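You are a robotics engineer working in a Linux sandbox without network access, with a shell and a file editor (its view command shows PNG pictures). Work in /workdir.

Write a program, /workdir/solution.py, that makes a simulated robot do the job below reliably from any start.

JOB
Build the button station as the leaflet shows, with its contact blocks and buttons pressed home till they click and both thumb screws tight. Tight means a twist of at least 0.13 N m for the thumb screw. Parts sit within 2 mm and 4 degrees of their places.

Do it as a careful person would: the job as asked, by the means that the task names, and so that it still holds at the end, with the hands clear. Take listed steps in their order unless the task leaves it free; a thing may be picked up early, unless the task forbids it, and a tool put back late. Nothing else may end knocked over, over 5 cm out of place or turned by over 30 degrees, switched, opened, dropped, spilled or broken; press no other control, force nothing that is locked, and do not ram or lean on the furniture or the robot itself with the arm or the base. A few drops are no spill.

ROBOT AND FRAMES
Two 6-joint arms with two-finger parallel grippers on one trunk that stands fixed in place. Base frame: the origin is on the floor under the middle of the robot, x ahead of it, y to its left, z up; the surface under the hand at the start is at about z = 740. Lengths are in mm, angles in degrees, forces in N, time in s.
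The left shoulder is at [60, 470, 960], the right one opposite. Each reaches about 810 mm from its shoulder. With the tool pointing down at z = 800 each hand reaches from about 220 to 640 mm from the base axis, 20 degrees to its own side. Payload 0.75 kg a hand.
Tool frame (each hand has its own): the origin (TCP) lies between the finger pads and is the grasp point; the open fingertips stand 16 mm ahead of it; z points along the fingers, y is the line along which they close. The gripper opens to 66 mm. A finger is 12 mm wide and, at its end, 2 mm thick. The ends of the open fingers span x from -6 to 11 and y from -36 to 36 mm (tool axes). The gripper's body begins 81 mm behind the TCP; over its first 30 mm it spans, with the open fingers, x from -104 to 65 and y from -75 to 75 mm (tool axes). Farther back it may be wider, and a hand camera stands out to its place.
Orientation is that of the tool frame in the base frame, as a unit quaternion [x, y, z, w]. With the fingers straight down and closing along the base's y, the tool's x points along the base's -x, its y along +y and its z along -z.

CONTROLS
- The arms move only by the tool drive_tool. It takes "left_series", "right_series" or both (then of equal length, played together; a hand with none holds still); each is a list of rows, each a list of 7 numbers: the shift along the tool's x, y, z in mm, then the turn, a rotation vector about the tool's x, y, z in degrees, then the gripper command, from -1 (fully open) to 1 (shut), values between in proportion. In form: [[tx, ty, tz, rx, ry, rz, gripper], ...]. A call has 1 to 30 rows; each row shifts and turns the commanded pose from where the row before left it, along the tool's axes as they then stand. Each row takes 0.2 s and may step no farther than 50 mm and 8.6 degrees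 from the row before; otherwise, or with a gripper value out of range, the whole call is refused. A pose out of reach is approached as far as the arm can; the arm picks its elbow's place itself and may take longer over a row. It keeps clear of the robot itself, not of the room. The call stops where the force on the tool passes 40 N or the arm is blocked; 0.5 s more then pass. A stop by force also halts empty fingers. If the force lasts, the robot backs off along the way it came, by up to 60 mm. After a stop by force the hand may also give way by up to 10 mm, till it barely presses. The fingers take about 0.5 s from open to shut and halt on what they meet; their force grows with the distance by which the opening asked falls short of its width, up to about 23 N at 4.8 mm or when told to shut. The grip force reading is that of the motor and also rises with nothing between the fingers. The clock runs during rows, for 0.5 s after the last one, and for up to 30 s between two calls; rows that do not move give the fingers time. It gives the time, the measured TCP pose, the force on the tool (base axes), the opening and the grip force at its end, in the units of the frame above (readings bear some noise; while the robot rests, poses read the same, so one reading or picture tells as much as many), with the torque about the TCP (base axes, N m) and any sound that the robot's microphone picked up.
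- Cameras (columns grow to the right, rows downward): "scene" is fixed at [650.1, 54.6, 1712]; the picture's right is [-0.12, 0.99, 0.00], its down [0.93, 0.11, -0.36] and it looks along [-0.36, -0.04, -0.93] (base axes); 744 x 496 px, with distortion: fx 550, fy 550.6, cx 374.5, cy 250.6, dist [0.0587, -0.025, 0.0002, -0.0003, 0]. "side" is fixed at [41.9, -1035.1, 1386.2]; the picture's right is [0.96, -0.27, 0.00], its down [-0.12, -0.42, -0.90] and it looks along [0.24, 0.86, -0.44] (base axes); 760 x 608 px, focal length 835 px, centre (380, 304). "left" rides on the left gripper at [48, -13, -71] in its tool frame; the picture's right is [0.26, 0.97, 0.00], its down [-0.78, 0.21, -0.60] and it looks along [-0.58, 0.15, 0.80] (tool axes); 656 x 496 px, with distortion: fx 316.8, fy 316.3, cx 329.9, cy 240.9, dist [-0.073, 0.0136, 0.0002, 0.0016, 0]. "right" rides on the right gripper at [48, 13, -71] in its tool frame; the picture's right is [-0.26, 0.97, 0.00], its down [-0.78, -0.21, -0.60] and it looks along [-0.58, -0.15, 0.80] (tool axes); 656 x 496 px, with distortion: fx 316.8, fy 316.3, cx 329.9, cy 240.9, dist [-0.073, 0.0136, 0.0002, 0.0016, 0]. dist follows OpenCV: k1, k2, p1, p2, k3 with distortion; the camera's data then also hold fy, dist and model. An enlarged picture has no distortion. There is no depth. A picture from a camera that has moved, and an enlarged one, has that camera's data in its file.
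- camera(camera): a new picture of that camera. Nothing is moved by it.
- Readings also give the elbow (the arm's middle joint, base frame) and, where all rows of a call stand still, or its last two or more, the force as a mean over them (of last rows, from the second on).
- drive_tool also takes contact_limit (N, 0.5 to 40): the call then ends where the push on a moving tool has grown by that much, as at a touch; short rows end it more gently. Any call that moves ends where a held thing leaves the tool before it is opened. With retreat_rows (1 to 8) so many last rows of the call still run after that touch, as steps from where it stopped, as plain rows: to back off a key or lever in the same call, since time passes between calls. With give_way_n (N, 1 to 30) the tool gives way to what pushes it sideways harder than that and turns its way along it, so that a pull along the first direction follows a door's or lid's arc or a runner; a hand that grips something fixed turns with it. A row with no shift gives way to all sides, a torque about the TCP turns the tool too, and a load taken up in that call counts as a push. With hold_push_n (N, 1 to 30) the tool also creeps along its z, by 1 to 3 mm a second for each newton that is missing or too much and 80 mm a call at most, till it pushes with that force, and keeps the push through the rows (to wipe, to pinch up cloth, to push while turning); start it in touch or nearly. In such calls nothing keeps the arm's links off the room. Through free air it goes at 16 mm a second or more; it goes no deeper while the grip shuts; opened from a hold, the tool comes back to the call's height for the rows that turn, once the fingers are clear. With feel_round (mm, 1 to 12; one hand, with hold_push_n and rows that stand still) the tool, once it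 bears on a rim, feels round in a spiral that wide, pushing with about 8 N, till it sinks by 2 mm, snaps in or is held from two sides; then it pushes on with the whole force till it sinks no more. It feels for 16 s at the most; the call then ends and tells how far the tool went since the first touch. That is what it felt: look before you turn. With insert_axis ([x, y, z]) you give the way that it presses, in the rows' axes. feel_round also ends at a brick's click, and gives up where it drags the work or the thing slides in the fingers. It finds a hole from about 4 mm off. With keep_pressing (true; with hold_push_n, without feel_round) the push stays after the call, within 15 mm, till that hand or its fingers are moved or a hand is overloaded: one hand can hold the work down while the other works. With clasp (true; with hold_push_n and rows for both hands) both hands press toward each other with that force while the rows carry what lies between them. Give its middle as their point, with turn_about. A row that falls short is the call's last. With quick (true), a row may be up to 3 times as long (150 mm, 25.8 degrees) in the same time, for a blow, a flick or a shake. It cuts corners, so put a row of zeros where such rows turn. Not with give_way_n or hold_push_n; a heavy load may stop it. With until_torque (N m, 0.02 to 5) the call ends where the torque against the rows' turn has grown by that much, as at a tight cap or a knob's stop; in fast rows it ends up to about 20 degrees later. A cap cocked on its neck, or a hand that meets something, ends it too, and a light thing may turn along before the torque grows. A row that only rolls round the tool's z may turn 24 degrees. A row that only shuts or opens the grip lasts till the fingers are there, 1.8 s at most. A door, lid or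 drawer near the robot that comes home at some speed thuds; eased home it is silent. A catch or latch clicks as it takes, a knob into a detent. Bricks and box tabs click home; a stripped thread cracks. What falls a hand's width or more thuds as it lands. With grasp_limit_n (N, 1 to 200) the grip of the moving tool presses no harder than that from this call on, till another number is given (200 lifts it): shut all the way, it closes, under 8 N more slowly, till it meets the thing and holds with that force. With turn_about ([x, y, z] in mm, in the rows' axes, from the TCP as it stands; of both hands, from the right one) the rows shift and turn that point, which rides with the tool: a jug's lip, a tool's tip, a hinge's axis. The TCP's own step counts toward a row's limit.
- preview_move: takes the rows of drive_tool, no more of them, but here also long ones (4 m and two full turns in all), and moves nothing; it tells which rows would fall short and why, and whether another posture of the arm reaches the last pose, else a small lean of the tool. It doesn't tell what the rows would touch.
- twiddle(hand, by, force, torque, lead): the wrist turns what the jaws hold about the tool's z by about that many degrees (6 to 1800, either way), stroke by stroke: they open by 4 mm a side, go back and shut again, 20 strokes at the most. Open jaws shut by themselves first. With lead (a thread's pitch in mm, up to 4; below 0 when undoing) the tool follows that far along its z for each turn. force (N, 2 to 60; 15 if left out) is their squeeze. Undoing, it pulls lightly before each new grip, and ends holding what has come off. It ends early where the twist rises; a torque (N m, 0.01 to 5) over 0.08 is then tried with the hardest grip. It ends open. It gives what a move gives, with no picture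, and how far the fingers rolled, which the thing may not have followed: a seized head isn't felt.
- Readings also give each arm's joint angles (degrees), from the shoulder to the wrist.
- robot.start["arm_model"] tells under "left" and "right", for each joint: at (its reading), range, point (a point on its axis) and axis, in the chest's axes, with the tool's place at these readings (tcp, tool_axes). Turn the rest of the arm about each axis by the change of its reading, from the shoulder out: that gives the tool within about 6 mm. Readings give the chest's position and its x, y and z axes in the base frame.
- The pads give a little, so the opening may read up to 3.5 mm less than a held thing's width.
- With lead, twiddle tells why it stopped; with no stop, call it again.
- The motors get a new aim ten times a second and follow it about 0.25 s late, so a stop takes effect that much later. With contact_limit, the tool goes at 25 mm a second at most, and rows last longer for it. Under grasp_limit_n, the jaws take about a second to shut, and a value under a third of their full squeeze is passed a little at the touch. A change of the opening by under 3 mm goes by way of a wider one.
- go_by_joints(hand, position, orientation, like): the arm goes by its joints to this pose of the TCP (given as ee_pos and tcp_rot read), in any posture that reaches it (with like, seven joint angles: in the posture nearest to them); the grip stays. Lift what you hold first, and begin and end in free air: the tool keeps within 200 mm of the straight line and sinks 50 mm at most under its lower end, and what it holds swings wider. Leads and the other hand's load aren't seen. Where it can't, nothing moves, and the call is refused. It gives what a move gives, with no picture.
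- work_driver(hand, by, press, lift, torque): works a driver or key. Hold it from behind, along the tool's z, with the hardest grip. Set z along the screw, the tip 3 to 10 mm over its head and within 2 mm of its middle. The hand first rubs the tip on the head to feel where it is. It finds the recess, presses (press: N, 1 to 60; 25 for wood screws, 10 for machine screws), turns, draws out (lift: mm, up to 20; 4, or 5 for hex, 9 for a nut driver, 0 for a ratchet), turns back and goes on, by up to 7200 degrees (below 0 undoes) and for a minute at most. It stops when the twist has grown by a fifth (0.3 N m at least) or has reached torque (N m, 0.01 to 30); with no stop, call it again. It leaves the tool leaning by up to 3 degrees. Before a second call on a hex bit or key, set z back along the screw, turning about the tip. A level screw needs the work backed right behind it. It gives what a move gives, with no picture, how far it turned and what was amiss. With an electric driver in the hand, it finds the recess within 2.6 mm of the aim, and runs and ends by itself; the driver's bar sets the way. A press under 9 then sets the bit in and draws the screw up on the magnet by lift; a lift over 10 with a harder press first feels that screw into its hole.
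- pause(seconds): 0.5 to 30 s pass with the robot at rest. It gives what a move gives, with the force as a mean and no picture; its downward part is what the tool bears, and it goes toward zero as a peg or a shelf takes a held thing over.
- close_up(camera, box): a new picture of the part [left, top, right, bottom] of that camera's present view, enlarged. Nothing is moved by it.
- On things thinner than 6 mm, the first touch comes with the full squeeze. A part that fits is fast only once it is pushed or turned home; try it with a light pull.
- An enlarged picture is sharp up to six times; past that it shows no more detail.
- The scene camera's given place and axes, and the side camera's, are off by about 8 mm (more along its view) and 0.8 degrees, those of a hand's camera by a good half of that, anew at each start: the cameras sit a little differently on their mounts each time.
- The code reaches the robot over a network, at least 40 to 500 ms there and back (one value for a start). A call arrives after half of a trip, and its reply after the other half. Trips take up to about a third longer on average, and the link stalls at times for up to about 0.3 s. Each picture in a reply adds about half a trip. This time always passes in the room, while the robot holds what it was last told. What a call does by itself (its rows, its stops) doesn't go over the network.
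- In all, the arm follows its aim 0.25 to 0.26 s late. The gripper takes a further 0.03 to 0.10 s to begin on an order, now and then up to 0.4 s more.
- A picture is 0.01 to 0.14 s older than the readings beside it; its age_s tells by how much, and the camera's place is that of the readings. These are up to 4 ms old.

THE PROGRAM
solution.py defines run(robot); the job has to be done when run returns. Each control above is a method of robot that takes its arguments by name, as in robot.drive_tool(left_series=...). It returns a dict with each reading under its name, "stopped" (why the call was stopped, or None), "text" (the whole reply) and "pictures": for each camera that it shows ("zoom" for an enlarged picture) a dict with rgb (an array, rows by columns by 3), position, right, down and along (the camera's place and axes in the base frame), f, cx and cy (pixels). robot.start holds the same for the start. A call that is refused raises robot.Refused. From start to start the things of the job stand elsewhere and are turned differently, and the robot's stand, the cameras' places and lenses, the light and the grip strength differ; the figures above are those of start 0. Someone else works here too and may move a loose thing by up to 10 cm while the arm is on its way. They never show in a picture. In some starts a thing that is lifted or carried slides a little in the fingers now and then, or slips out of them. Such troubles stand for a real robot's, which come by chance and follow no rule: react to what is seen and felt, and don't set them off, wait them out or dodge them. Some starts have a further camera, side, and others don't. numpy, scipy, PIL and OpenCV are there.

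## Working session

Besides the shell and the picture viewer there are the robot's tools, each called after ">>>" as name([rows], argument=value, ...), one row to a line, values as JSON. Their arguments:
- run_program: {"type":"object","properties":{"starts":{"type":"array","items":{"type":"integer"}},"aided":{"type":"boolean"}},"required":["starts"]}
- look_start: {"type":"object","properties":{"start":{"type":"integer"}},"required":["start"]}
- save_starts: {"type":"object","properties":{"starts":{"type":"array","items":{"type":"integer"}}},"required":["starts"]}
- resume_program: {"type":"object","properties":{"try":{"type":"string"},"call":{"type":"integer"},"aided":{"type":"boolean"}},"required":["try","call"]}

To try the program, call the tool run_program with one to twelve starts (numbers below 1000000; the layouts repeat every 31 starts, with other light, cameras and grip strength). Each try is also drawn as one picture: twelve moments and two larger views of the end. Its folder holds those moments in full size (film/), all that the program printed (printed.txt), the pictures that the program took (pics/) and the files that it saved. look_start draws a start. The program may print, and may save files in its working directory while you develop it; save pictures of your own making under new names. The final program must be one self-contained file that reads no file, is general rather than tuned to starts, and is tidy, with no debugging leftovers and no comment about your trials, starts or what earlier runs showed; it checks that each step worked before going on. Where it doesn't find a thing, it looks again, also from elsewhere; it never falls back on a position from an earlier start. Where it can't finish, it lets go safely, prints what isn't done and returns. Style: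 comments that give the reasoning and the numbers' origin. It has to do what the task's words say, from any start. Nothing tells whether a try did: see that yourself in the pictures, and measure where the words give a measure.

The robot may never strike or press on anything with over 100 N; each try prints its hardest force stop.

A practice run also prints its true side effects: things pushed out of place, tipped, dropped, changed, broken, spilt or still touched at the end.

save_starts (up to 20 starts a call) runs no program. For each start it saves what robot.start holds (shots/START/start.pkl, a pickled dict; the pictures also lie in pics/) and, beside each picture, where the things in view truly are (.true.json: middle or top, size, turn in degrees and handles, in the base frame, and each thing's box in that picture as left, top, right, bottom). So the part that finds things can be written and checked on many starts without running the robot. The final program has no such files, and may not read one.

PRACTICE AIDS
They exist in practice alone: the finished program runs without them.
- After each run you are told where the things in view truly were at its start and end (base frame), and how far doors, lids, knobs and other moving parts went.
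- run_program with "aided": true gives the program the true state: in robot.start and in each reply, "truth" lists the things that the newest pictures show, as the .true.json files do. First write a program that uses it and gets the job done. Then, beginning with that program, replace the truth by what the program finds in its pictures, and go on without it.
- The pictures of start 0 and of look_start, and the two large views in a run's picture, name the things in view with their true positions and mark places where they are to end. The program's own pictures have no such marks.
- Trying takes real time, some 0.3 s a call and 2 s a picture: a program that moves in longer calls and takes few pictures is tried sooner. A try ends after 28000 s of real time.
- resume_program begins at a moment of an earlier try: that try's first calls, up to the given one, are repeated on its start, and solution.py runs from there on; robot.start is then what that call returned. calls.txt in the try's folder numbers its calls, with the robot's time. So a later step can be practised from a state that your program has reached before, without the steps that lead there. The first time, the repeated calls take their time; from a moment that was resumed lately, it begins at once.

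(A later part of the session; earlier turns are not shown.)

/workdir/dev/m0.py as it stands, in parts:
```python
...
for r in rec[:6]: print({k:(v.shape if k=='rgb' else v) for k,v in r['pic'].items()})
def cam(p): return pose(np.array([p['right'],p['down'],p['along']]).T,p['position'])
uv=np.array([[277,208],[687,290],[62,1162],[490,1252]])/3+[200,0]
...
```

View /workdir/view/a.png

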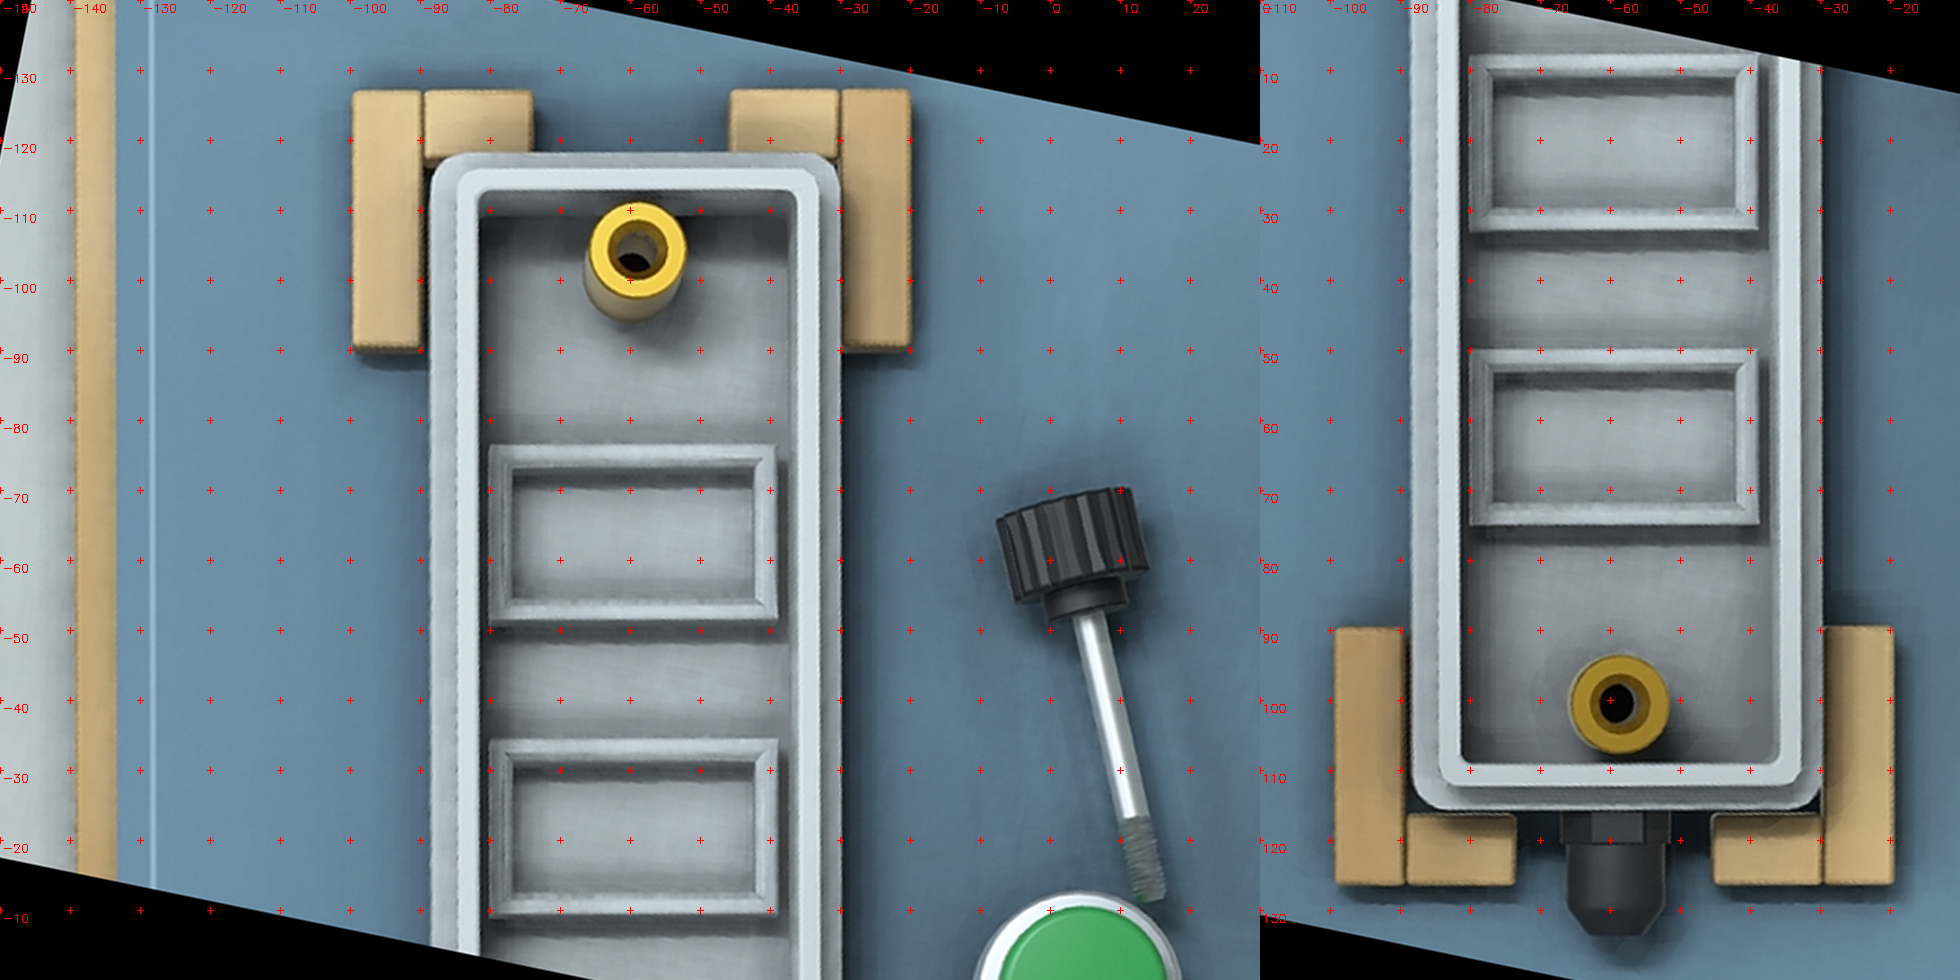

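View /workdir/view/b.png

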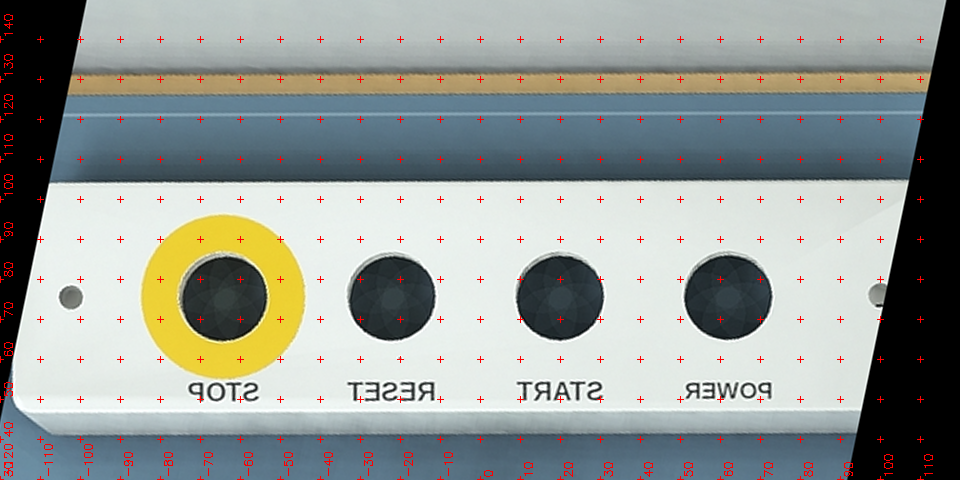

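```bash
cd /workdir; mkdir -p src; cat > src/a_geom.py <<'E'
import cv2
import numpy as np
from scipy.spatial.transform import Rotation

# ----------------------------------------------------------------------------------------------
# Poses (4 x 4 matrices, mm) and the arms' kinematics (degrees)
# ----------------------------------------------------------------------------------------------

X, Y, Z = np.eye(3)
inv = np.linalg.inv
norm = np.linalg.norm


def unit(v):
    return v / (norm(v, axis=-1, keepdims=True) + 1e-12)


def pose(R=None, p=(0, 0, 0)):
    T = np.eye(4)
    if R is not None:
        T[:3, :3] = R
    T[:3, 3] = p
    return T


def rot(v):
    """Rotation matrix of a rotation vector in degrees."""
    return cv2.Rodrigues(np.radians(np.asarray(v, float)))[0]


def rotvec(R):
    return Rotation.from_matrix(R[:3, :3]).as_rotvec(degrees=True)


def turn(v):
    return pose(rot(v))


def shift(p):
    return pose(None, p)


def twist(v):
    """Pose of six numbers: a shift, then a rotation vector."""
    return pose(rot(v[3:6]), v[:3])


def untwist(T):
    return np.r_[T[:3, 3], rotvec(T)]


def apply(T, points):
    return np.asarray(points, float) @ T[:3, :3].T + T[:3, 3]


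def angle(a, b):
    return float(np.degrees(np.arccos(np.clip(unit(a) @ unit(b), -1, 1))))


def heading(v):
    return float(np.degrees(np.arctan2(v[1], v[0])))


def align(a, b):
    """The least rotation that takes direction a to direction b."""
    axis = np.cross(a, b)
    if norm(axis) < 1e-9:
        axis = np.cross(a, X if abs(a[0]) < 0.9 else Y)
    return rot(unit(axis) * angle(a, b))


def frame(y, z, p):
    return pose(np.column_stack([np.cross(y, z), y, z]), p)


def nudge(T, v):
    """T shifted by v[:3] and turned about its own origin by v[3:], both in the outer axes."""
    return pose(rot(v[3:6]) @ T[:3, :3], T[:3, 3] + v[:3])


# Link lengths and joint ranges are those of robot.start["arm_model"], turned back to zero angles.
# The left arm counts its three roll joints the other way round.
SIDE = {"left": -1, "right": 1}
ELBOW_OFFSET, UPPER_ARM, FOREARM, HAND_LENGTH = 59.55, 300.0, 300.0, 199.74
Q_LOW = np.array([-175, -104, 2, -175, -105, -175.0])
Q_HIGH = np.array([175, 70, 178, 175, 126, 175.0])


def shoulder(side):
    return np.array([60.0, -470.0 * SIDE[side], 960.0])


def links(side, q):
    """The frames after each of the six joints; the last one stands at the TCP."""
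    s = SIDE[side]
    steps = ((Z * s, shoulder(side)), (Y, 0 * X), (Y, [ELBOW_OFFSET, 0, UPPER_ARM]),
             (Z * s, FOREARM * Z), (Y, 0 * X), (Z * s, HAND_LENGTH * Z))
    T, frames = np.eye(4), []
    for (axis, origin), value in zip(steps, q):
        T = T @ pose(rot(axis * value), origin)
        frames.append(T)
    return frames


def forward(side, q):
    return links(side, q)[-1]


def inverse(side, T):
    """Joint angles for a tool pose, elbow up and wrist bent downward; None if out of reach."""
    s = SIDE[side]
    w = T[:3, 3] - HAND_LENGTH * T[:3, 2] - shoulder(side)
    upper, bend = np.hypot(ELBOW_OFFSET, UPPER_ARM), np.arctan2(ELBOW_OFFSET, UPPER_ARM)
    c = (w @ w - upper ** 2 - FOREARM ** 2) / (2 * upper * FOREARM)
    if abs(c) > 1:
        return None
    e = np.arccos(c)
    swing = np.arctan2(w[1], w[0])
    lift = (np.arctan2(np.hypot(w[0], w[1]), w[2]) - bend
            - np.arctan2(FOREARM * np.sin(e), upper + FOREARM * np.cos(e)))
    M = (rot(Z * np.degrees(swing)) @ rot(Y * np.degrees(lift + e + bend))).T @ T[:3, :3]
    return np.degrees([s * swing, lift, e + bend, s * np.arctan2(M[1, 2], M[0, 2]),
                       np.arccos(np.clip(M[2, 2], -1, 1)), s * np.arctan2(M[2, 1], -M[2, 0])])
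E
cat > src/b_mesh.py <<'E'


# ----------------------------------------------------------------------------------------------
# Shapes: meshes of four-sided faces, which serve to predict what a camera sees
# ----------------------------------------------------------------------------------------------

# How each material looks on an upward face, with the table's grey scaled to 0.75.
PAINT = {
    "table": (0.75, 0.75, 0.75), "mat": (0.38, 0.50, 0.61), "wood": (0.78, 0.62, 0.41),
    "rim": (0.76, 0.78, 0.82), "inside": (0.58, 0.59, 0.61), "brass": (0.68, 0.52, 0.15),
    "cover": (0.92, 0.91, 0.90), "yellow": (0.90, 0.76, 0.18), "hole": (0.25, 0.27, 0.29),
    "black": (0.17, 0.17, 0.18), "steel": (0.70, 0.70, 0.73), "finger": (0.15, 0.15, 0.16),
    "white": (0.90, 0.89, 0.89), "green": (0.24, 0.62, 0.31), "blue": (0.22, 0.36, 0.72),
    "red": (0.78, 0.20, 0.18), "paper": (0.90, 0.89, 0.88),
}
MATERIALS = list(PAINT)
COLOURS = np.array(list(PAINT.values()))


class Mesh:
    """A surface through rings of equally many points; paints[k] covers ring k to ring k + 1."""

    def __init__(self, rings, paints):
        rings = np.asarray(rings, float)
        count, n = rings.shape[:2]
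        self.points = rings.reshape(-1, 3)
        band, i = np.divmod(np.arange((count - 1) * n), n)
        j = (i + 1) % n
        self.faces = np.stack([band * n + i, band * n + j, band * n + n + j, band * n + n + i], 1)
        c = self.points[self.faces]
        self.normals = unit(np.cross(c[:, 2] - c[:, 0], c[:, 3] - c[:, 1]))
        self.paint = np.array([MATERIALS.index(p) for p in paints])[band]
        face = np.arange(len(band))
        # An edge is (point, point, face, face); on an open border both faces are the same.
        edges = np.vstack([
            np.stack([*self.faces.T[[0, 1]], face, np.where(band > 0, face - n, face)], 1),
            np.stack([*self.faces.T[[3, 2]], face, face], 1)[-n:],
            np.stack([*self.faces.T[[1, 2]], face, band * n + j], 1)])
        self.edges = edges[norm(self.points[edges[:, 0]] - self.points[edges[:, 1]], axis=1) > 1e-6]
        a, b = self.edges[:, 2], self.edges[:, 3]
        self.sharp = ((a == b) | (self.paint[a] != self.paint[b])
                      | ((self.normals[a] * self.normals[b]).sum(1) < 0.6))
        self.centre = (self.points.min(0) + self.points.max(0)) / 2
        self.radius = norm(self.points - self.centre, axis=1).max()


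def lathe(profile, at=(0, 0, 0), n=24, axes=np.eye(3)):
    """A turned shape. The profile's (radius, z, paint) run outward below and inward on top."""
    a = np.arange(n) * 2 * np.pi / n
    # The corners lie a little outside the circle, so that the sides straddle it.
    circle = np.stack([np.cos(a), np.sin(a), 0 * a], 1) * 2 / (1 + np.cos(np.pi / n))
    return Mesh([(circle * r + z * Z) @ axes.T + at for r, z, _ in profile],
                [p[2] for p in profile[:-1]])


def slab(profile, at=(0, 0, 0), n=1):
    """The same for rectangles: (half x, half y, corner radius, z, paint), n points a corner."""
    a = np.radians(np.add.outer([0, 90, 180, 270], np.linspace(0, 90, n))).ravel()
    signs = np.repeat([[1, 1], [-1, 1], [-1, -1], [1, -1]], n, axis=0)
    arc = np.stack([np.cos(a), np.sin(a)], 1)
    return Mesh([np.c_[signs * [hx - r, hy - r] + r * arc, np.full(4 * n, z)] + at
                 for hx, hy, r, z, _ in profile], [p[4] for p in profile[:-1]])


def box(hx, hy, z0, z1, paint, at=(0, 0, 0)):
    return slab([(0, 0, 0, z0, paint), (hx, hy, 0, z0, paint), (hx, hy, 0, z1, paint),
                 (0, 0, 0, z1, paint)], at)


def cast(items, rays):
    """What each ray from the camera meets first: depth, item number, paint and normal.

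    items are (meshes, pose in the camera's frame); rays have z = 1.
    """
    depth = np.full(len(rays), np.inf)
    owner, paint = np.full(len(rays), -1), np.zeros(len(rays), int)
    normal = np.zeros((len(rays), 3))
    ways = unit(rays)
    for k, (meshes, T) in enumerate(items):
        for m in meshes:
            c = apply(T, m.centre)
            gap = c @ c - m.radius ** 2
            near = np.arange(len(rays)) if gap < 0 else np.flatnonzero(ways @ c > np.sqrt(gap))
            if not len(near):
                continue
            corners, normals = apply(T, m.points)[m.faces], m.normals @ T[:3, :3].T
            offsets = (corners[:, 0] * normals).sum(1)
            front = np.flatnonzero(offsets < -1e-6)
            if not len(front):
                continue
            corners, own = corners[front].astype(np.float32), rays[near].astype(np.float32)
            # A ray meets a face if it lies inside the four planes through the eye and its sides.
            walls = np.cross(corners, np.roll(corners, -1, 1) - corners)
            inside = own @ walls[:, 0].T <= 0
            for side in (1, 2, 3):
                inside &= own @ walls[:, side].T <= 0
            i, f = np.nonzero(inside)
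            i, f = near[i], front[f]
            d = offsets[f] / np.minimum((rays[i] * normals[f]).sum(1), -1e-9)
            order = np.argsort(-d)
            order = order[d[order] < depth[i[order]]]
            i, f = i[order], f[order]
            depth[i], owner[i], paint[i], normal[i] = d[order], k, m.paint[f], normals[f]
    return depth, owner, paint, normal
E
cat > src/d_vision.py <<'E'


# ----------------------------------------------------------------------------------------------
# Pictures, and fitting the shapes' edges to them
# ----------------------------------------------------------------------------------------------

class Picture:
    """A picture without distortion, its colours scaled by the camera's gain."""

    def __init__(self, data, gain=None):
        self.f, self.c = float(data["f"]), np.array([data["cx"], data["cy"]]) - 0.5
        self.told = pose(np.column_stack([data["right"], data["down"], data["along"]]),
                         data["position"])
        self.told[:3, :3] = Rotation.from_matrix(self.told[:3, :3]).as_matrix()
        self.pose = self.told
        rgb = np.asarray(data["rgb"], np.float32) / 255
        self.size = np.array(rgb.shape[1::-1])
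        self.valid = np.ones(rgb.shape[:2], np.uint8)
        if "dist" in data:
            K = np.array([[self.f, 0, self.c[0]], [0, self.f, self.c[1]], [0, 0, 1]])
            lens = K * [[1, 1, 1], [1, data.get("fy", self.f) / self.f, 1], [1, 1, 1]]
            maps = cv2.initUndistortRectifyMap(lens, np.asarray(data["dist"], float), None, K,
                                               tuple(self.size.tolist()), cv2.CV_32FC1)
            rgb = cv2.remap(rgb, *maps, cv2.INTER_CUBIC, borderMode=cv2.BORDER_REPLICATE)
            self.valid = cv2.remap(self.valid, *maps, cv2.INTER_NEAREST)
        self.raw = rgb
        self.set_gain(np.ones(3) if gain is None else gain)

    def set_gain(self, gain):
        self.gain = gain
        self.rgb = cv2.GaussianBlur(self.raw / gain.astype(np.float32), (0, 0), 0.7)

    def project(self, points):
        return points[..., :2] / np.maximum(points[..., 2:], 1.0) * self.f + self.c

    def pixel(self, points):
        return self.project(apply(inv(self.pose), points))

    def rays(self, uv):
        return np.concatenate([(uv - self.c) / self.f, np.ones_like(uv[..., :1])], -1)

    def contains(self, uv, margin=3):
        return np.all((uv > margin) & (uv < self.size - 1 - margin), -1)

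    def at(self, uv, image=None):
        """Colours at pixel positions (rows by columns by 2)."""
        return cv2.remap(self.rgb if image is None else image, uv.astype(np.float32), None,
                         cv2.INTER_LINEAR, borderMode=cv2.BORDER_REPLICATE)

    def look(self, paint, normal):
        """The colour to expect: the light comes from above, so sides are darker than tops."""
        return COLOURS[paint] * (0.72 + 0.28 * normal @ self.pose[2, :3])[..., None]


def mismatch(seen, expected):
    """How unlike two colours are, in squared standard deviations.

    Shade changes brightness by a third or so, but hardly the shares of red, green and blue.
    """
    seen, expected = seen + 0.06, expected + 0.06
    a, b = seen.sum(-1, keepdims=True), expected.sum(-1, keepdims=True)
    return ((seen / a - expected / b) ** 2).sum(-1) / 0.05 ** 2 + np.log(a / b)[..., 0] ** 2 / 0.33 ** 2


class Edges:
    """Points on the visible edges of some items, with the colours expected on either side."""

    def __init__(self, picture, items, used, spacing):
        owners, local, ways = [], [], []
        for k in used:
            meshes, T = items[k]
            eye = inv(T)[:3, 3]
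            for m in meshes:
                facing = ((eye - m.points[m.faces[:, 0]]) * m.normals).sum(1) > 0
                a, b = facing[m.edges[:, 2]], facing[m.edges[:, 3]]
                e = m.edges[(a != b) | (a & m.sharp)]
                p, way = m.points[e[:, 0]], m.points[e[:, 1]] - m.points[e[:, 0]]
                ends = apply(T, np.stack([p, p + way]))
                reach = np.maximum(ends[..., 2].mean(0), 60)
                length = norm(np.cross(unit(ends.mean(0)), ends[1] - ends[0]), axis=1)
                # Spread the points evenly along the edges laid end to end.
                run = np.r_[0, np.cumsum(length * picture.f / reach)]
                s = np.arange(spacing / 2, run[-1], spacing)
                i = np.searchsorted(run, s) - 1
                local.append(p[i] + way[i] * ((s - run[i]) / np.diff(run)[i])[:, None])
                ways.append(unit(way[i]))
                owners.append(np.full(len(i), k))
        self.owner, self.local = np.concatenate(owners), np.vstack(local)
        points = self.points(items)
        uv = picture.project(points)
        way = unit(picture.project(self.points(items, np.vstack(ways) * 0.1)) - uv)
        keep = np.flatnonzero(picture.contains(uv, 5) & (points[:, 2] > 15))
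        uv, z, across = uv[keep], points[keep, 2], way[keep, ::-1] * [1, -1]
        probes = np.vstack([uv - 1.8 * across, uv + 1.8 * across])
        depth, owner, paint, normal = cast(items, picture.rays(probes))
        normal[owner < 0] = picture.pose[2, :3]
        sides = picture.look(paint, normal).reshape(2, -1, 3)
        depth, owner = depth.reshape(2, -1), owner.reshape(2, -1)
        # An edge is hidden if something else is nearer on one side, or its own item on both.
        nearer = depth < z - 1.5 - 4 * z / picture.f
        hidden = nearer.all(0) | (nearer & (owner != self.owner[keep])).any(0)
        step = sides[1] - sides[0]
        good = ~hidden & (norm(step, axis=1) > 0.12)
        self.owner, self.local = self.owner[keep][good], self.local[keep][good]
        self.across, self.sides, self.step = across[good], sides[:, good], step[good]
        self.picture, self.depth = picture, z[good]

    def points(self, items, offset=0):
        T = np.array([item[1] for item in items])[self.owner]
        return np.einsum("nij,nj->ni", T[:, :3, :3], self.local + offset) + T[:, :3, 3]

    def pixels(self, items):
        return self.picture.project(self.points(items))

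    def match(self, uv, reach):
        """Search across each edge for the step in colour; gives its offset and a weight."""
        s = np.arange(-reach - 4, reach + 5)
        line = uv[:, None] + s[:, None] * self.across[:, None]
        beside = self.across[:, None, ::-1] * [1.5, -1.5]
        colour = sum(self.picture.at(line + k * beside) for k in (-1, 0, 1)) / 3
        slope = np.einsum("nsc,nc->ns", colour[:, 2:] - colour[:, :-2], unit(self.step))
        before, here, after = slope[:, 2:-4], slope[:, 3:-3], slope[:, 4:-2]
        unlike = (mismatch(colour[:, 1:-7], self.sides[0][:, None])
                  + mismatch(colour[:, 7:-1], self.sides[1][:, None]))
        strength = np.clip(here / (0.2 * norm(self.step, axis=1)[:, None] + 0.02), 0, 1)
        quality = strength ** 2 / (1 + (unlike / 7) ** 2) * ((here >= before) & (here > after))
        quality *= self.picture.contains(line[:, 4:-4])
        merit = quality * np.sqrt(np.abs(here)) * np.exp(-(s[4:-4] / reach) ** 2)
        i, best = np.arange(len(uv)), merit.argmax(1)
        a, b, c = before[i, best], here[i, best], after[i, best]
        return s[4:-4][best] + 0.5 * (c - a) / np.maximum(2 * b - a - c, 1e-6), quality[i, best]


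class Fit:
    """Finds n numbers x so that the items of place(x) line up with the pictures.

    place(x) gives for each picture a list of (meshes, pose in the camera's frame). The first
    `used` of them are fitted and the others only hide them or lie behind. x is scaled so that 1 is
    what each number may well be off by; that keeps what a picture cannot tell near its guess.
    """

    def __init__(self, pictures, place, n, used=1, spacing=7):
        self.pictures, self.place, self.used, self.spacing = pictures, place, used, spacing
        self.x = np.zeros(n)
        self.support, self.count, self.information = 0.0, 0, np.eye(n)

    def edges(self, spacing):
        return [Edges(p, items, range(self.used), spacing)
                for p, items in zip(self.pictures, self.place(self.x))]

    def linear(self, edges):
        """Where the edge points show, and how they move with x."""
        def pixels(x):
            return np.vstack([e.pixels(items) for e, items in zip(edges, self.place(x))])
        uv = pixels(self.x)
        return uv, np.stack([pixels(self.x + 0.01 * d) - uv for d in np.eye(len(self.x))], 2) * 100

    def search(self, rounds=5, tries=600):
        """For a poor guess: try many x on blurred gradients, narrowing round the best ones."""
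        rng = np.random.default_rng(0)
        picture, spread = self.pictures[0], np.eye(len(self.x))
        for _ in range(rounds):
            e = self.edges(self.spacing * 2)[0]
            if len(e.owner) < 8:
                break
            uv, J = self.linear([e])
            pick = rng.permutation(len(uv))[:220]
            steps = rng.multivariate_normal(0 * self.x, spread, tries)
            moves = np.einsum("nik,tk->tni", J[pick], steps)
            blur = float(np.clip(0.25 * moves.std(), 1.0, 6.0))
            soft = cv2.GaussianBlur(picture.rgb, (0, 0), blur)
            spots = uv[pick] + moves
            a, b = (picture.at(spots + k * 1.3 * blur * e.across[pick], soft) for k in (-1, 1))
            agree = np.clip(((b - a) * e.step[pick]).sum(-1) / (e.step[pick] ** 2).sum(-1), -0.1, 0.5)
            unlike = mismatch(a, e.sides[0, pick]) + mismatch(b, e.sides[1, pick])
            score = (agree / (1 + unlike / 10) * picture.contains(spots)).mean(1)
            score *= np.exp(-0.01 * ((self.x + steps) ** 2).sum(1))
            best = steps[np.argsort(-score)[:tries // 25]]
            self.x = self.x + best[:5].mean(0)
            spread = np.cov(best.T) + 0.1 * spread
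        return self

    def refine(self, reaches=(10, 5, 3)):
        """Robust least squares on the edges found within a shrinking reach (pixels)."""
        for reach in reaches:
            edges = [e for e in self.edges(self.spacing)]
            self.count = sum(len(e.owner) for e in edges)
            if self.count < 6:
                self.support = 0.0
                break
            uv, J = self.linear(edges)
            parts = np.split(uv, np.cumsum([len(e.owner) for e in edges])[:-1])
            found = [e.match(p, reach) for e, p in zip(edges, parts) if len(p)]
            offset, quality = (np.concatenate(v) for v in zip(*found))
            A = np.einsum("ni,nik->nk", np.vstack([e.across for e in edges]), J)
            # An edge is good to half a pixel, and the shapes to a fifth of a millimetre.
            sigma = np.concatenate([np.hypot(0.5, 0.2 * e.picture.f / e.depth) for e in edges])
            step = 0 * self.x
            for width in np.geomspace(reach, 1.5, 6):
                miss = offset - A @ step
                weight = quality / (1 + (miss / np.maximum(width, 1.5 * sigma)) ** 2) ** 2
                # Neighbouring points err alike, so each counts for a quarter only.
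                W = A.T * (0.25 * weight / sigma ** 2)
                self.information = W @ A + np.eye(len(step))
                step = np.linalg.solve(self.information, W @ offset - self.x)
            self.x = self.x + step
            self.support = float(weight.mean())
            self.detail = edges, uv + J @ step, offset - A @ step, weight
        return self
E
cat > src/c_kit.py <<'E'


# ----------------------------------------------------------------------------------------------
# The kit. Sizes were measured on enlarged pictures of the parts; z is the height above the floor.
# The board's frame has the base frame's axes and lies under the middle of the board.
# ----------------------------------------------------------------------------------------------

TABLE_Z, BOARD_Z = 740.0, 748.8
BOARD_HALF = (140.0, 320.0)
STATION = np.array([-60.0, 0.0, BOARD_Z])      # middle of the base's underside
POSTS = [np.array([105.0, y, BOARD_Z]) for y in (-166.0, 166.0)]
# The leaflet's order, from the cable gland on: white, green, blue, and red in the yellow ring.
SLOT_Y = {"white": 63.0, "green": 21.0, "blue": -21.0, "red": -63.0}
SCREW_Y = (101.0, -101.0)
D = dict(mx=134.0, my=314.0, wz=748.0, sh=16.0, lx=25.5, ly=112.5, ix=22.5, iy=109.5, top=22.0, fl=3.0, pz=9.0,
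         px=20.5, py=12.5, qx=17.3, qy=9.3, bz=20.0, br=7.0, cz=8.0, c0=29.6, c1=39.6, c2=116.6, c3=126.6, c4=89.5, c5=14.0,
         ox=29., oy=116., postx=105., posty=166., pr=10., fr=17., fz=3., ph=46., sx=-60., sy=101., pitch=42.)


def board_meshes(D=D):
    g = type('D', (), D)
    hx, hy = BOARD_HALF
    S = np.array([g.sx, 0, BOARD_Z])
    meshes = [slab([(hx, hy, 0, TABLE_Z, "wood"), (hx, hy, 0, g.wz, "wood"), (g.mx, g.my, 0, g.wz, "mat"),
                    (g.mx, g.my, 0, BOARD_Z, "mat"), (0, 0, 0, BOARD_Z, "mat")])]
    for y in (-1, 1):
        meshes.append(lathe([(g.fr, 0, "wood"), (g.fr, g.fz, "wood"), (g.pr, g.fz, "wood"), (g.pr, g.ph, "wood"),
                             (3.5, g.ph, "hole"), (0, g.ph, "hole")], [g.postx, y * g.posty, BOARD_Z]))
        for x in (-1, 1):
            meshes.append(box((g.c1 - g.c0) / 2, (g.c3 - g.c4) / 2, 0, g.cz, "wood", S + [x * (g.c1 + g.c0) / 2, y * (g.c3 + g.c4) / 2, 0]))
            meshes.append(box((g.c0 - g.c5) / 2, (g.c3 - g.c2) / 2, 0, g.cz, "wood", S + [x * (g.c0 + g.c5) / 2, y * (g.c3 + g.c2) / 2, 0]))
    meshes.append(slab([(g.ox, g.oy, 5, 0, "rim"), (g.ox, g.oy, 5, g.sh, "rim"), (g.lx, g.ly, 3, g.sh, "rim"),
                        (g.lx, g.ly, 3, g.top, "rim"), (g.ix, g.iy, 2, g.top, "inside"), (g.ix, g.iy, 2, g.fl, "inside"),
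                        (0, 0, 0, g.fl, "inside")], S, 4))
    for k in (-1.5, -.5, .5, 1.5):
        meshes.append(slab([(g.px, g.py, 0, g.fl, "inside"), (g.px, g.py, 0, g.pz, "inside"), (g.qx, g.qy, 0, g.pz, "inside"),
                            (g.qx, g.qy, 0, g.fl, "inside")], S + k * g.pitch * Y))
    for y in (-1, 1):
        meshes.append(lathe([(g.br, g.fl, "brass"), (g.br, g.bz, "brass"), (2.5, g.bz, "brass"), (0, g.bz, "brass")], S + y * g.sy * Y))
    meshes.append(lathe([(7.5, 0, "black"), (7.5, 13, "black"), (4, 18, "black"), (0, 18, "black")], S + [0, 116, 9], 12, rot(-90 * X)))
    return meshes
E
cat > dev/lib.py <<'E'
import glob, pickle, time, sys, os, json
for _f in sorted(glob.glob('/workdir/src/[a-z]_*.py')):
    exec(compile(open(_f).read(), _f, 'exec'))
np.set_printoptions(precision=2, suppress=True, linewidth=170)
def draw(fit, k=0, scale=1):
    edges, uv, miss, w = fit.detail
    o = sum(len(e.owner) for e in edges[:k]); e = edges[k]; n = len(e.owner)
    im = (np.clip(e.picture.rgb, 0, 1) * 255).astype(np.uint8)[:, :, ::-1].copy()
    im = cv2.resize(im, None, fx=scale, fy=scale, interpolation=cv2.INTER_CUBIC)
    for p, m, ww, a in zip(uv[o:o+n], miss[o:o+n], w[o:o+n], e.across):
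        c = (0, 255, 0) if ww > .4 else (0, 255, 255) if ww > .1 else (0, 0, 255)
        P = ((p + .5) * scale - .5) * 16
        cv2.circle(im, tuple(int(v) for v in P), 14, c, -1, cv2.LINE_AA, 4)
    return im
def grid(ims, cols, name='/workdir/view/a.png', sc=1):
    h = max(i.shape[0] for i in ims); w = max(i.shape[1] for i in ims)
    S = np.zeros(((len(ims) + cols - 1) // cols * h, cols * w, 3), np.uint8)
    for k, im in enumerate(ims):
        S[k // cols * h:k // cols * h + im.shape[0], k % cols * w:k % cols * w + im.shape[1]] = im
    if sc != 1: S = cv2.resize(S, None, fx=sc, fy=sc, interpolation=cv2.INTER_AREA if sc < 1 else cv2.INTER_CUBIC)
    cv2.imwrite(name, S)
def bgr(rgb): return (np.clip(rgb, 0, 1) * 255).astype(np.uint8)[:, :, ::-1].copy()
E
cat > dev/t1.py <<'E'
exec(open('/workdir/dev/lib.py').read())
rec=pickle.load(open('runs/006_start6/rec.pkl','rb'))
B=board_meshes(); W=shift([455,20,0])
ims=[]
for i in [0,1,4,5,6,8,10,12,14]:
    p=Picture(rec[i]['pic'],np.array([1,1.04,1.03])*(1. if i<4 else .95))
    sig=np.array([8,8,8,.8,.8,.8]) if i<4 else np.array([8,8,8,3,3,3])
    t0=time.time()
    f=Fit([p],lambda x:[[(B,inv(nudge(p.told,x*sig))@W)]],6).search()
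    t1=time.time(); x0=f.x*sig
    f.refine()
    print(i,x0,f.x*sig,round(f.support,2),f.count,round(t1-t0,2),round(time.time()-t1,2))
    ims.append(draw(f))
grid(ims,3,sc=.9)
E
export OMP_NUM_THREADS=1; python3 dev/t1.py
```

```text
0 [-1.94 -2.55  9.57 -0.12 -0.15 -0.2 ] [ 6.67 -2.62  9.7  -0.12  0.31 -0.17] 0.55 750 0.35 0.08
1 [ 1.01  5.14  9.71 -0.48  0.02 -0.17] [ 1.99  6.79  8.92 -0.58  0.08 -0.18] 0.56 1001 0.4 0.07
4 [ 2.03 -1.72 -0.83  0.27  0.38 -2.29] [ 1.88 -1.27 -1.06  0.21  0.4  -2.26] 0.49 1162 0.37 0.1
5 [ 2.7  -1.49 -0.62  0.25  0.69 -2.34] [ 1.7  -2.74 -0.93  0.67  0.38 -2.22] 0.59 944 0.39 0.09
6 [ 2.93 -1.3   0.23 -0.87  0.57 -1.87] [ 1.85 -1.12 -1.16 -0.77  0.37 -1.95] 0.4 1227 0.31 0.07
8 [ 0.71 -0.17  0.55 -0.63  0.07 -2.35] [ 1.32 -0.61  0.07 -0.16  0.46 -2.25] 0.3 1186 0.29 0.08
10 [ 0.44 -2.45 -3.41  1.25  0.21  3.57] [ 0.21 -2.74 -3.62  1.33  0.22  3.59] 0.48 1218 0.29 0.08
12 [-1.3  -1.72 -1.99  2.83  0.04  2.79] [-1.74 -2.43 -3.09  2.75  0.01  2.85] 0.42 1203 0.3 0.07
14 [ 0.18 -1.95 -3.37  1.38  0.31  3.51] [ 0.09 -2.47 -3.87  1.41  0.17  3.56] 0.34 1265 0.29 0.08
```

View /workdir/view/a.png

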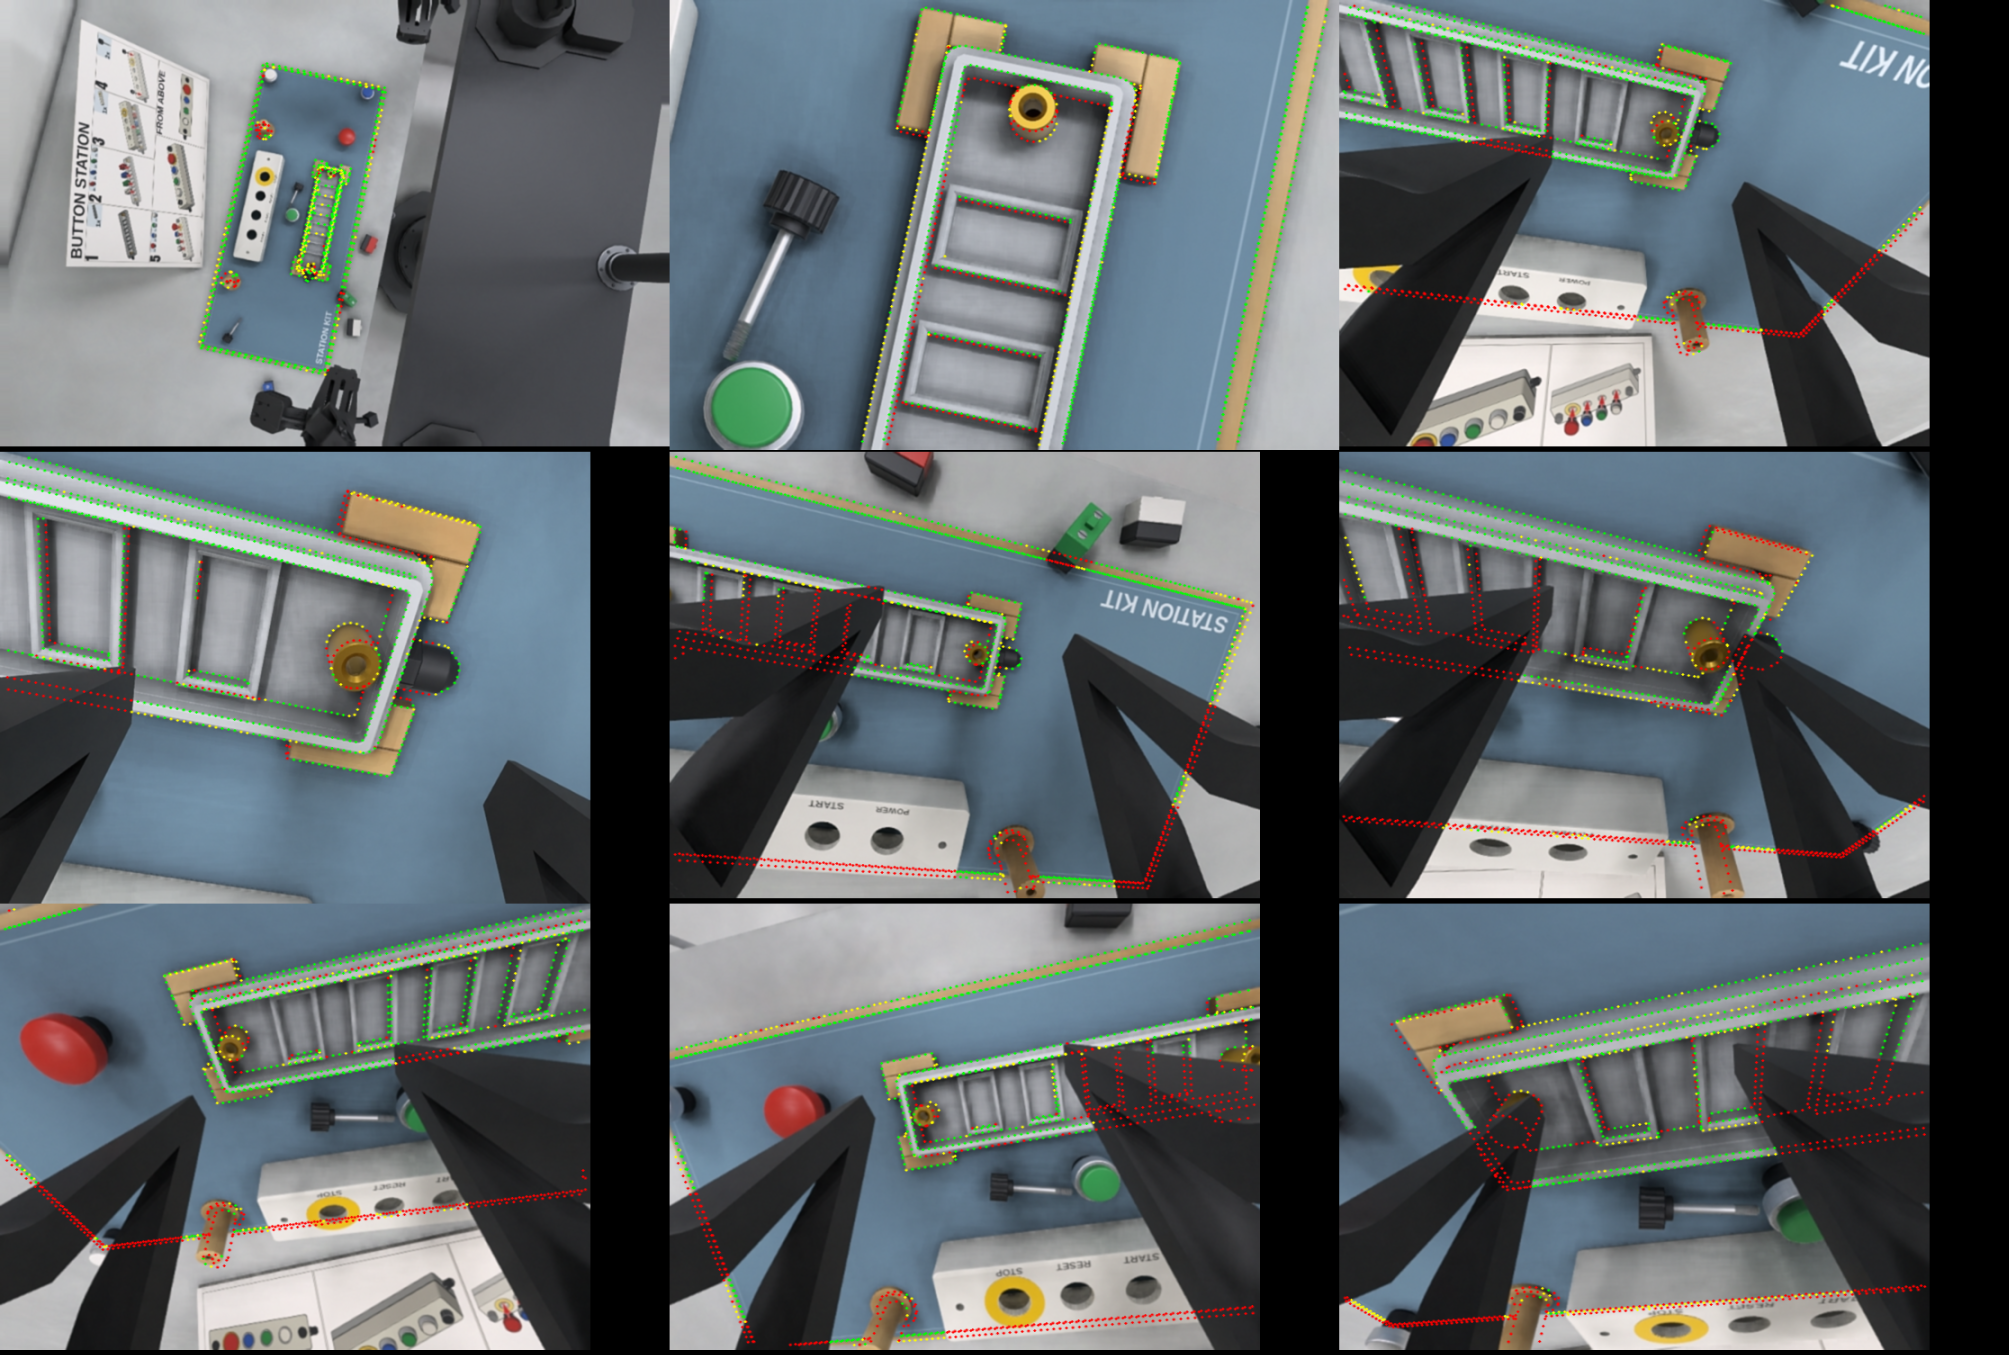

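```bash
cd /workdir; df -h . | tail -1; cat > dev/recorder.py <<'E'

import json as _json, time as _time
class Recorder:
    """Development only: logs every call."""
    def __init__(self, robot):
        self._r=robot; self.start=robot.start; self.Refused=robot.Refused; self.n=0; self.tag=''
        self._f=open('calls.jsonl','w'); self._log('start',{},robot.start)
    def _log(self,name,k,r):
        d={a:b for a,b in r.items() if a not in('pictures','arm_model')}
        if 'truth' in d and name!='start' and not r.get('pictures'): d.pop('truth')
        self._f.write(_json.dumps(dict(n=self.n,call=name,tag=self.tag,args=k,r=d,pics=list(r.get('pictures',{}))),default=lambda o:np.asarray(o).tolist())+'\n'); self._f.flush()
    def __getattr__(self,name):
        def call(**k):
            self.n+=1
            try: r=getattr(self._r,name)(**k)
            except self.Refused as e:
                self._log(name,k,{'refused':str(e)}); raise
            self._log(name,k,r); return r
        return call
E
cat > dev/e3.py <<'E'

def jq(r,side): return np.array(r[side+'_joint angles'])[[0,1,3,4,5,6]]
def down(p,yaw=0,tilt=(0,0)):
    return pose(rot([*tilt,0])@rot([0,0,yaw])@np.diag([-1.,1,-1]),p)
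def run(robot):
    robot=Recorder(robot)
    tr=robot.start['truth']
    B=np.array([t for t in tr if t['name']=='station kit board'][0]['centre'])
    rng=np.random.default_rng(int(robot.start['left_ee_pos'][0]*10))
    Q={}; G={'left':-1,'right':-1}
    PARK={'left':np.array([-15,-35,130,0,80,-15.]),'right':np.array([-15,-35,130,0,80,-15.])}
    for s in SIDE:
        T=forward(s,jq(robot.start,s)); T[2,3]=max(T[2,3],1000)
        robot.go_by_joints(hand=s,position=T[:3,3].tolist(),orientation=Rotation.from_matrix(T[:3,:3]).as_quat().tolist())
        Q[s]=inverse(s,T)
    def move(goals):
        n=1
        while True:
            rows={s:[untwist(inv(forward(s,Q[s]+(q-Q[s])*k/n))@forward(s,Q[s]+(q-Q[s])*(k+1)/n)) for k in range(n)] for s,q in goals.items()}
            m=max(max(norm(r[:3])/48,norm(r[3:])/8.3) for v in rows.values() for r in v)
            if m<1: break
            n=int(np.ceil(n*m))
        for k in range(0,n,30):
            r=robot.drive_tool(**{s+'_series':[[*map(float,x),G[s]] for x in v[k:k+30]] for s,v in rows.items()})
            if r['stopped']: print('stopped',r['stopped'])
        for s,q in goals.items(): Q[s]=q
        return r
    for s in SIDE:
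        PARK[s]=inverse(s,down([330,-520*SIDE[s],1080],-20*SIDE[s]))
    move(PARK)
    robot.tag='scene'; r=robot.camera(camera='scene'); p=Picture(r['pictures']['scene'])
    def zoom(cam,p,P,half):
        c=apply(inv(p.pose),P); u,v=p.project(c); h=p.f*half/c[2]
        if not p.contains(np.array([u,v]),h*.7): return
        robot.close_up(camera=cam,box=[int(max(u-h,0)),int(max(v-h*.67,0)),int(min(u+h,p.size[0])),int(min(v+h*.67,p.size[1]))])
    robot.tag='tile'
    for dy in(-250,0,250): zoom('scene',p,B+[0,dy,0],330)
    robot.tag='sidetile'
    for dy in(-150,0,150): zoom('side',Picture(robot.start['pictures']['side']),B+[0,dy,0],150)
    for s in SIDE:
        k=0; robot.tag='calib'
        while k<18:
            if k<12:
                P=B+[rng.uniform(-140,20),rng.uniform(-250,250),0]; P[2]=rng.uniform(850,930)
                tl=rng.normal(0,16,2)*(k%3>0); T=down(P,rng.uniform(-150,150) if k%2 else rng.uniform(-50,50),tl)
            else:
                t=[t for t in tr if 'station' not in t['name']][rng.integers(8)]
                P=np.array(t['centre'])+[0,0,65]; tl=rng.normal(0,10,2); T=down(P,rng.uniform(-150,150),tl)
            q=inverse(s,T)
            if rng.random()<0.003: k+=1
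            if q is None or norm(tl)>40 or q[4]<20 or q[2]<20 or abs(q[3])>100 or abs(q[5])>170 or q[4]>115: continue
            path=[forward(s,Q[s]+(q-Q[s])*a) for a in np.linspace(0,1,12)]
            pts=np.array([apply(F,[[0,0,16],[-110,0,-80],[65,0,-60],[0,75,-70],[0,-75,-70]]) for F in path]).reshape(-1,3)
            if pts[:,2].min()<803 or (pts[:,0]-(pts[:,2]-740)*0.5).max()>B[0]+150 or (pts[:,0]<200)@(pts[:,2]<900): continue
            G[s]=[-1,-1,-.5,0,-1,.5][k%6]
            move({s:q}); robot.pause(seconds=0.5); robot.camera(camera=s)
            if k>=12: robot.close_up(camera=s,box=[200,20,460,220])
            if k%4==0:
                for d in(4,-4):
                    q=Q[s].copy(); move({s:q+d*np.array([1,-.5,-.5,1,1,1])*(1 if d>0 else .7)}); move({s:q}); robot.camera(camera=s)
            k+=1
        G[s]=-1; T=forward(s,Q[s]); T[2,3]+=80; q=inverse(s,T)
        if q is not None: move({s:q})
        move({s:PARK[s]})
E
cat src/a_geom.py src/b_mesh.py src/d_vision.py dev/recorder.py dev/e3.py > solution.py
```

```text
/dev/vda        252G  1.7G   80G   3% /
```

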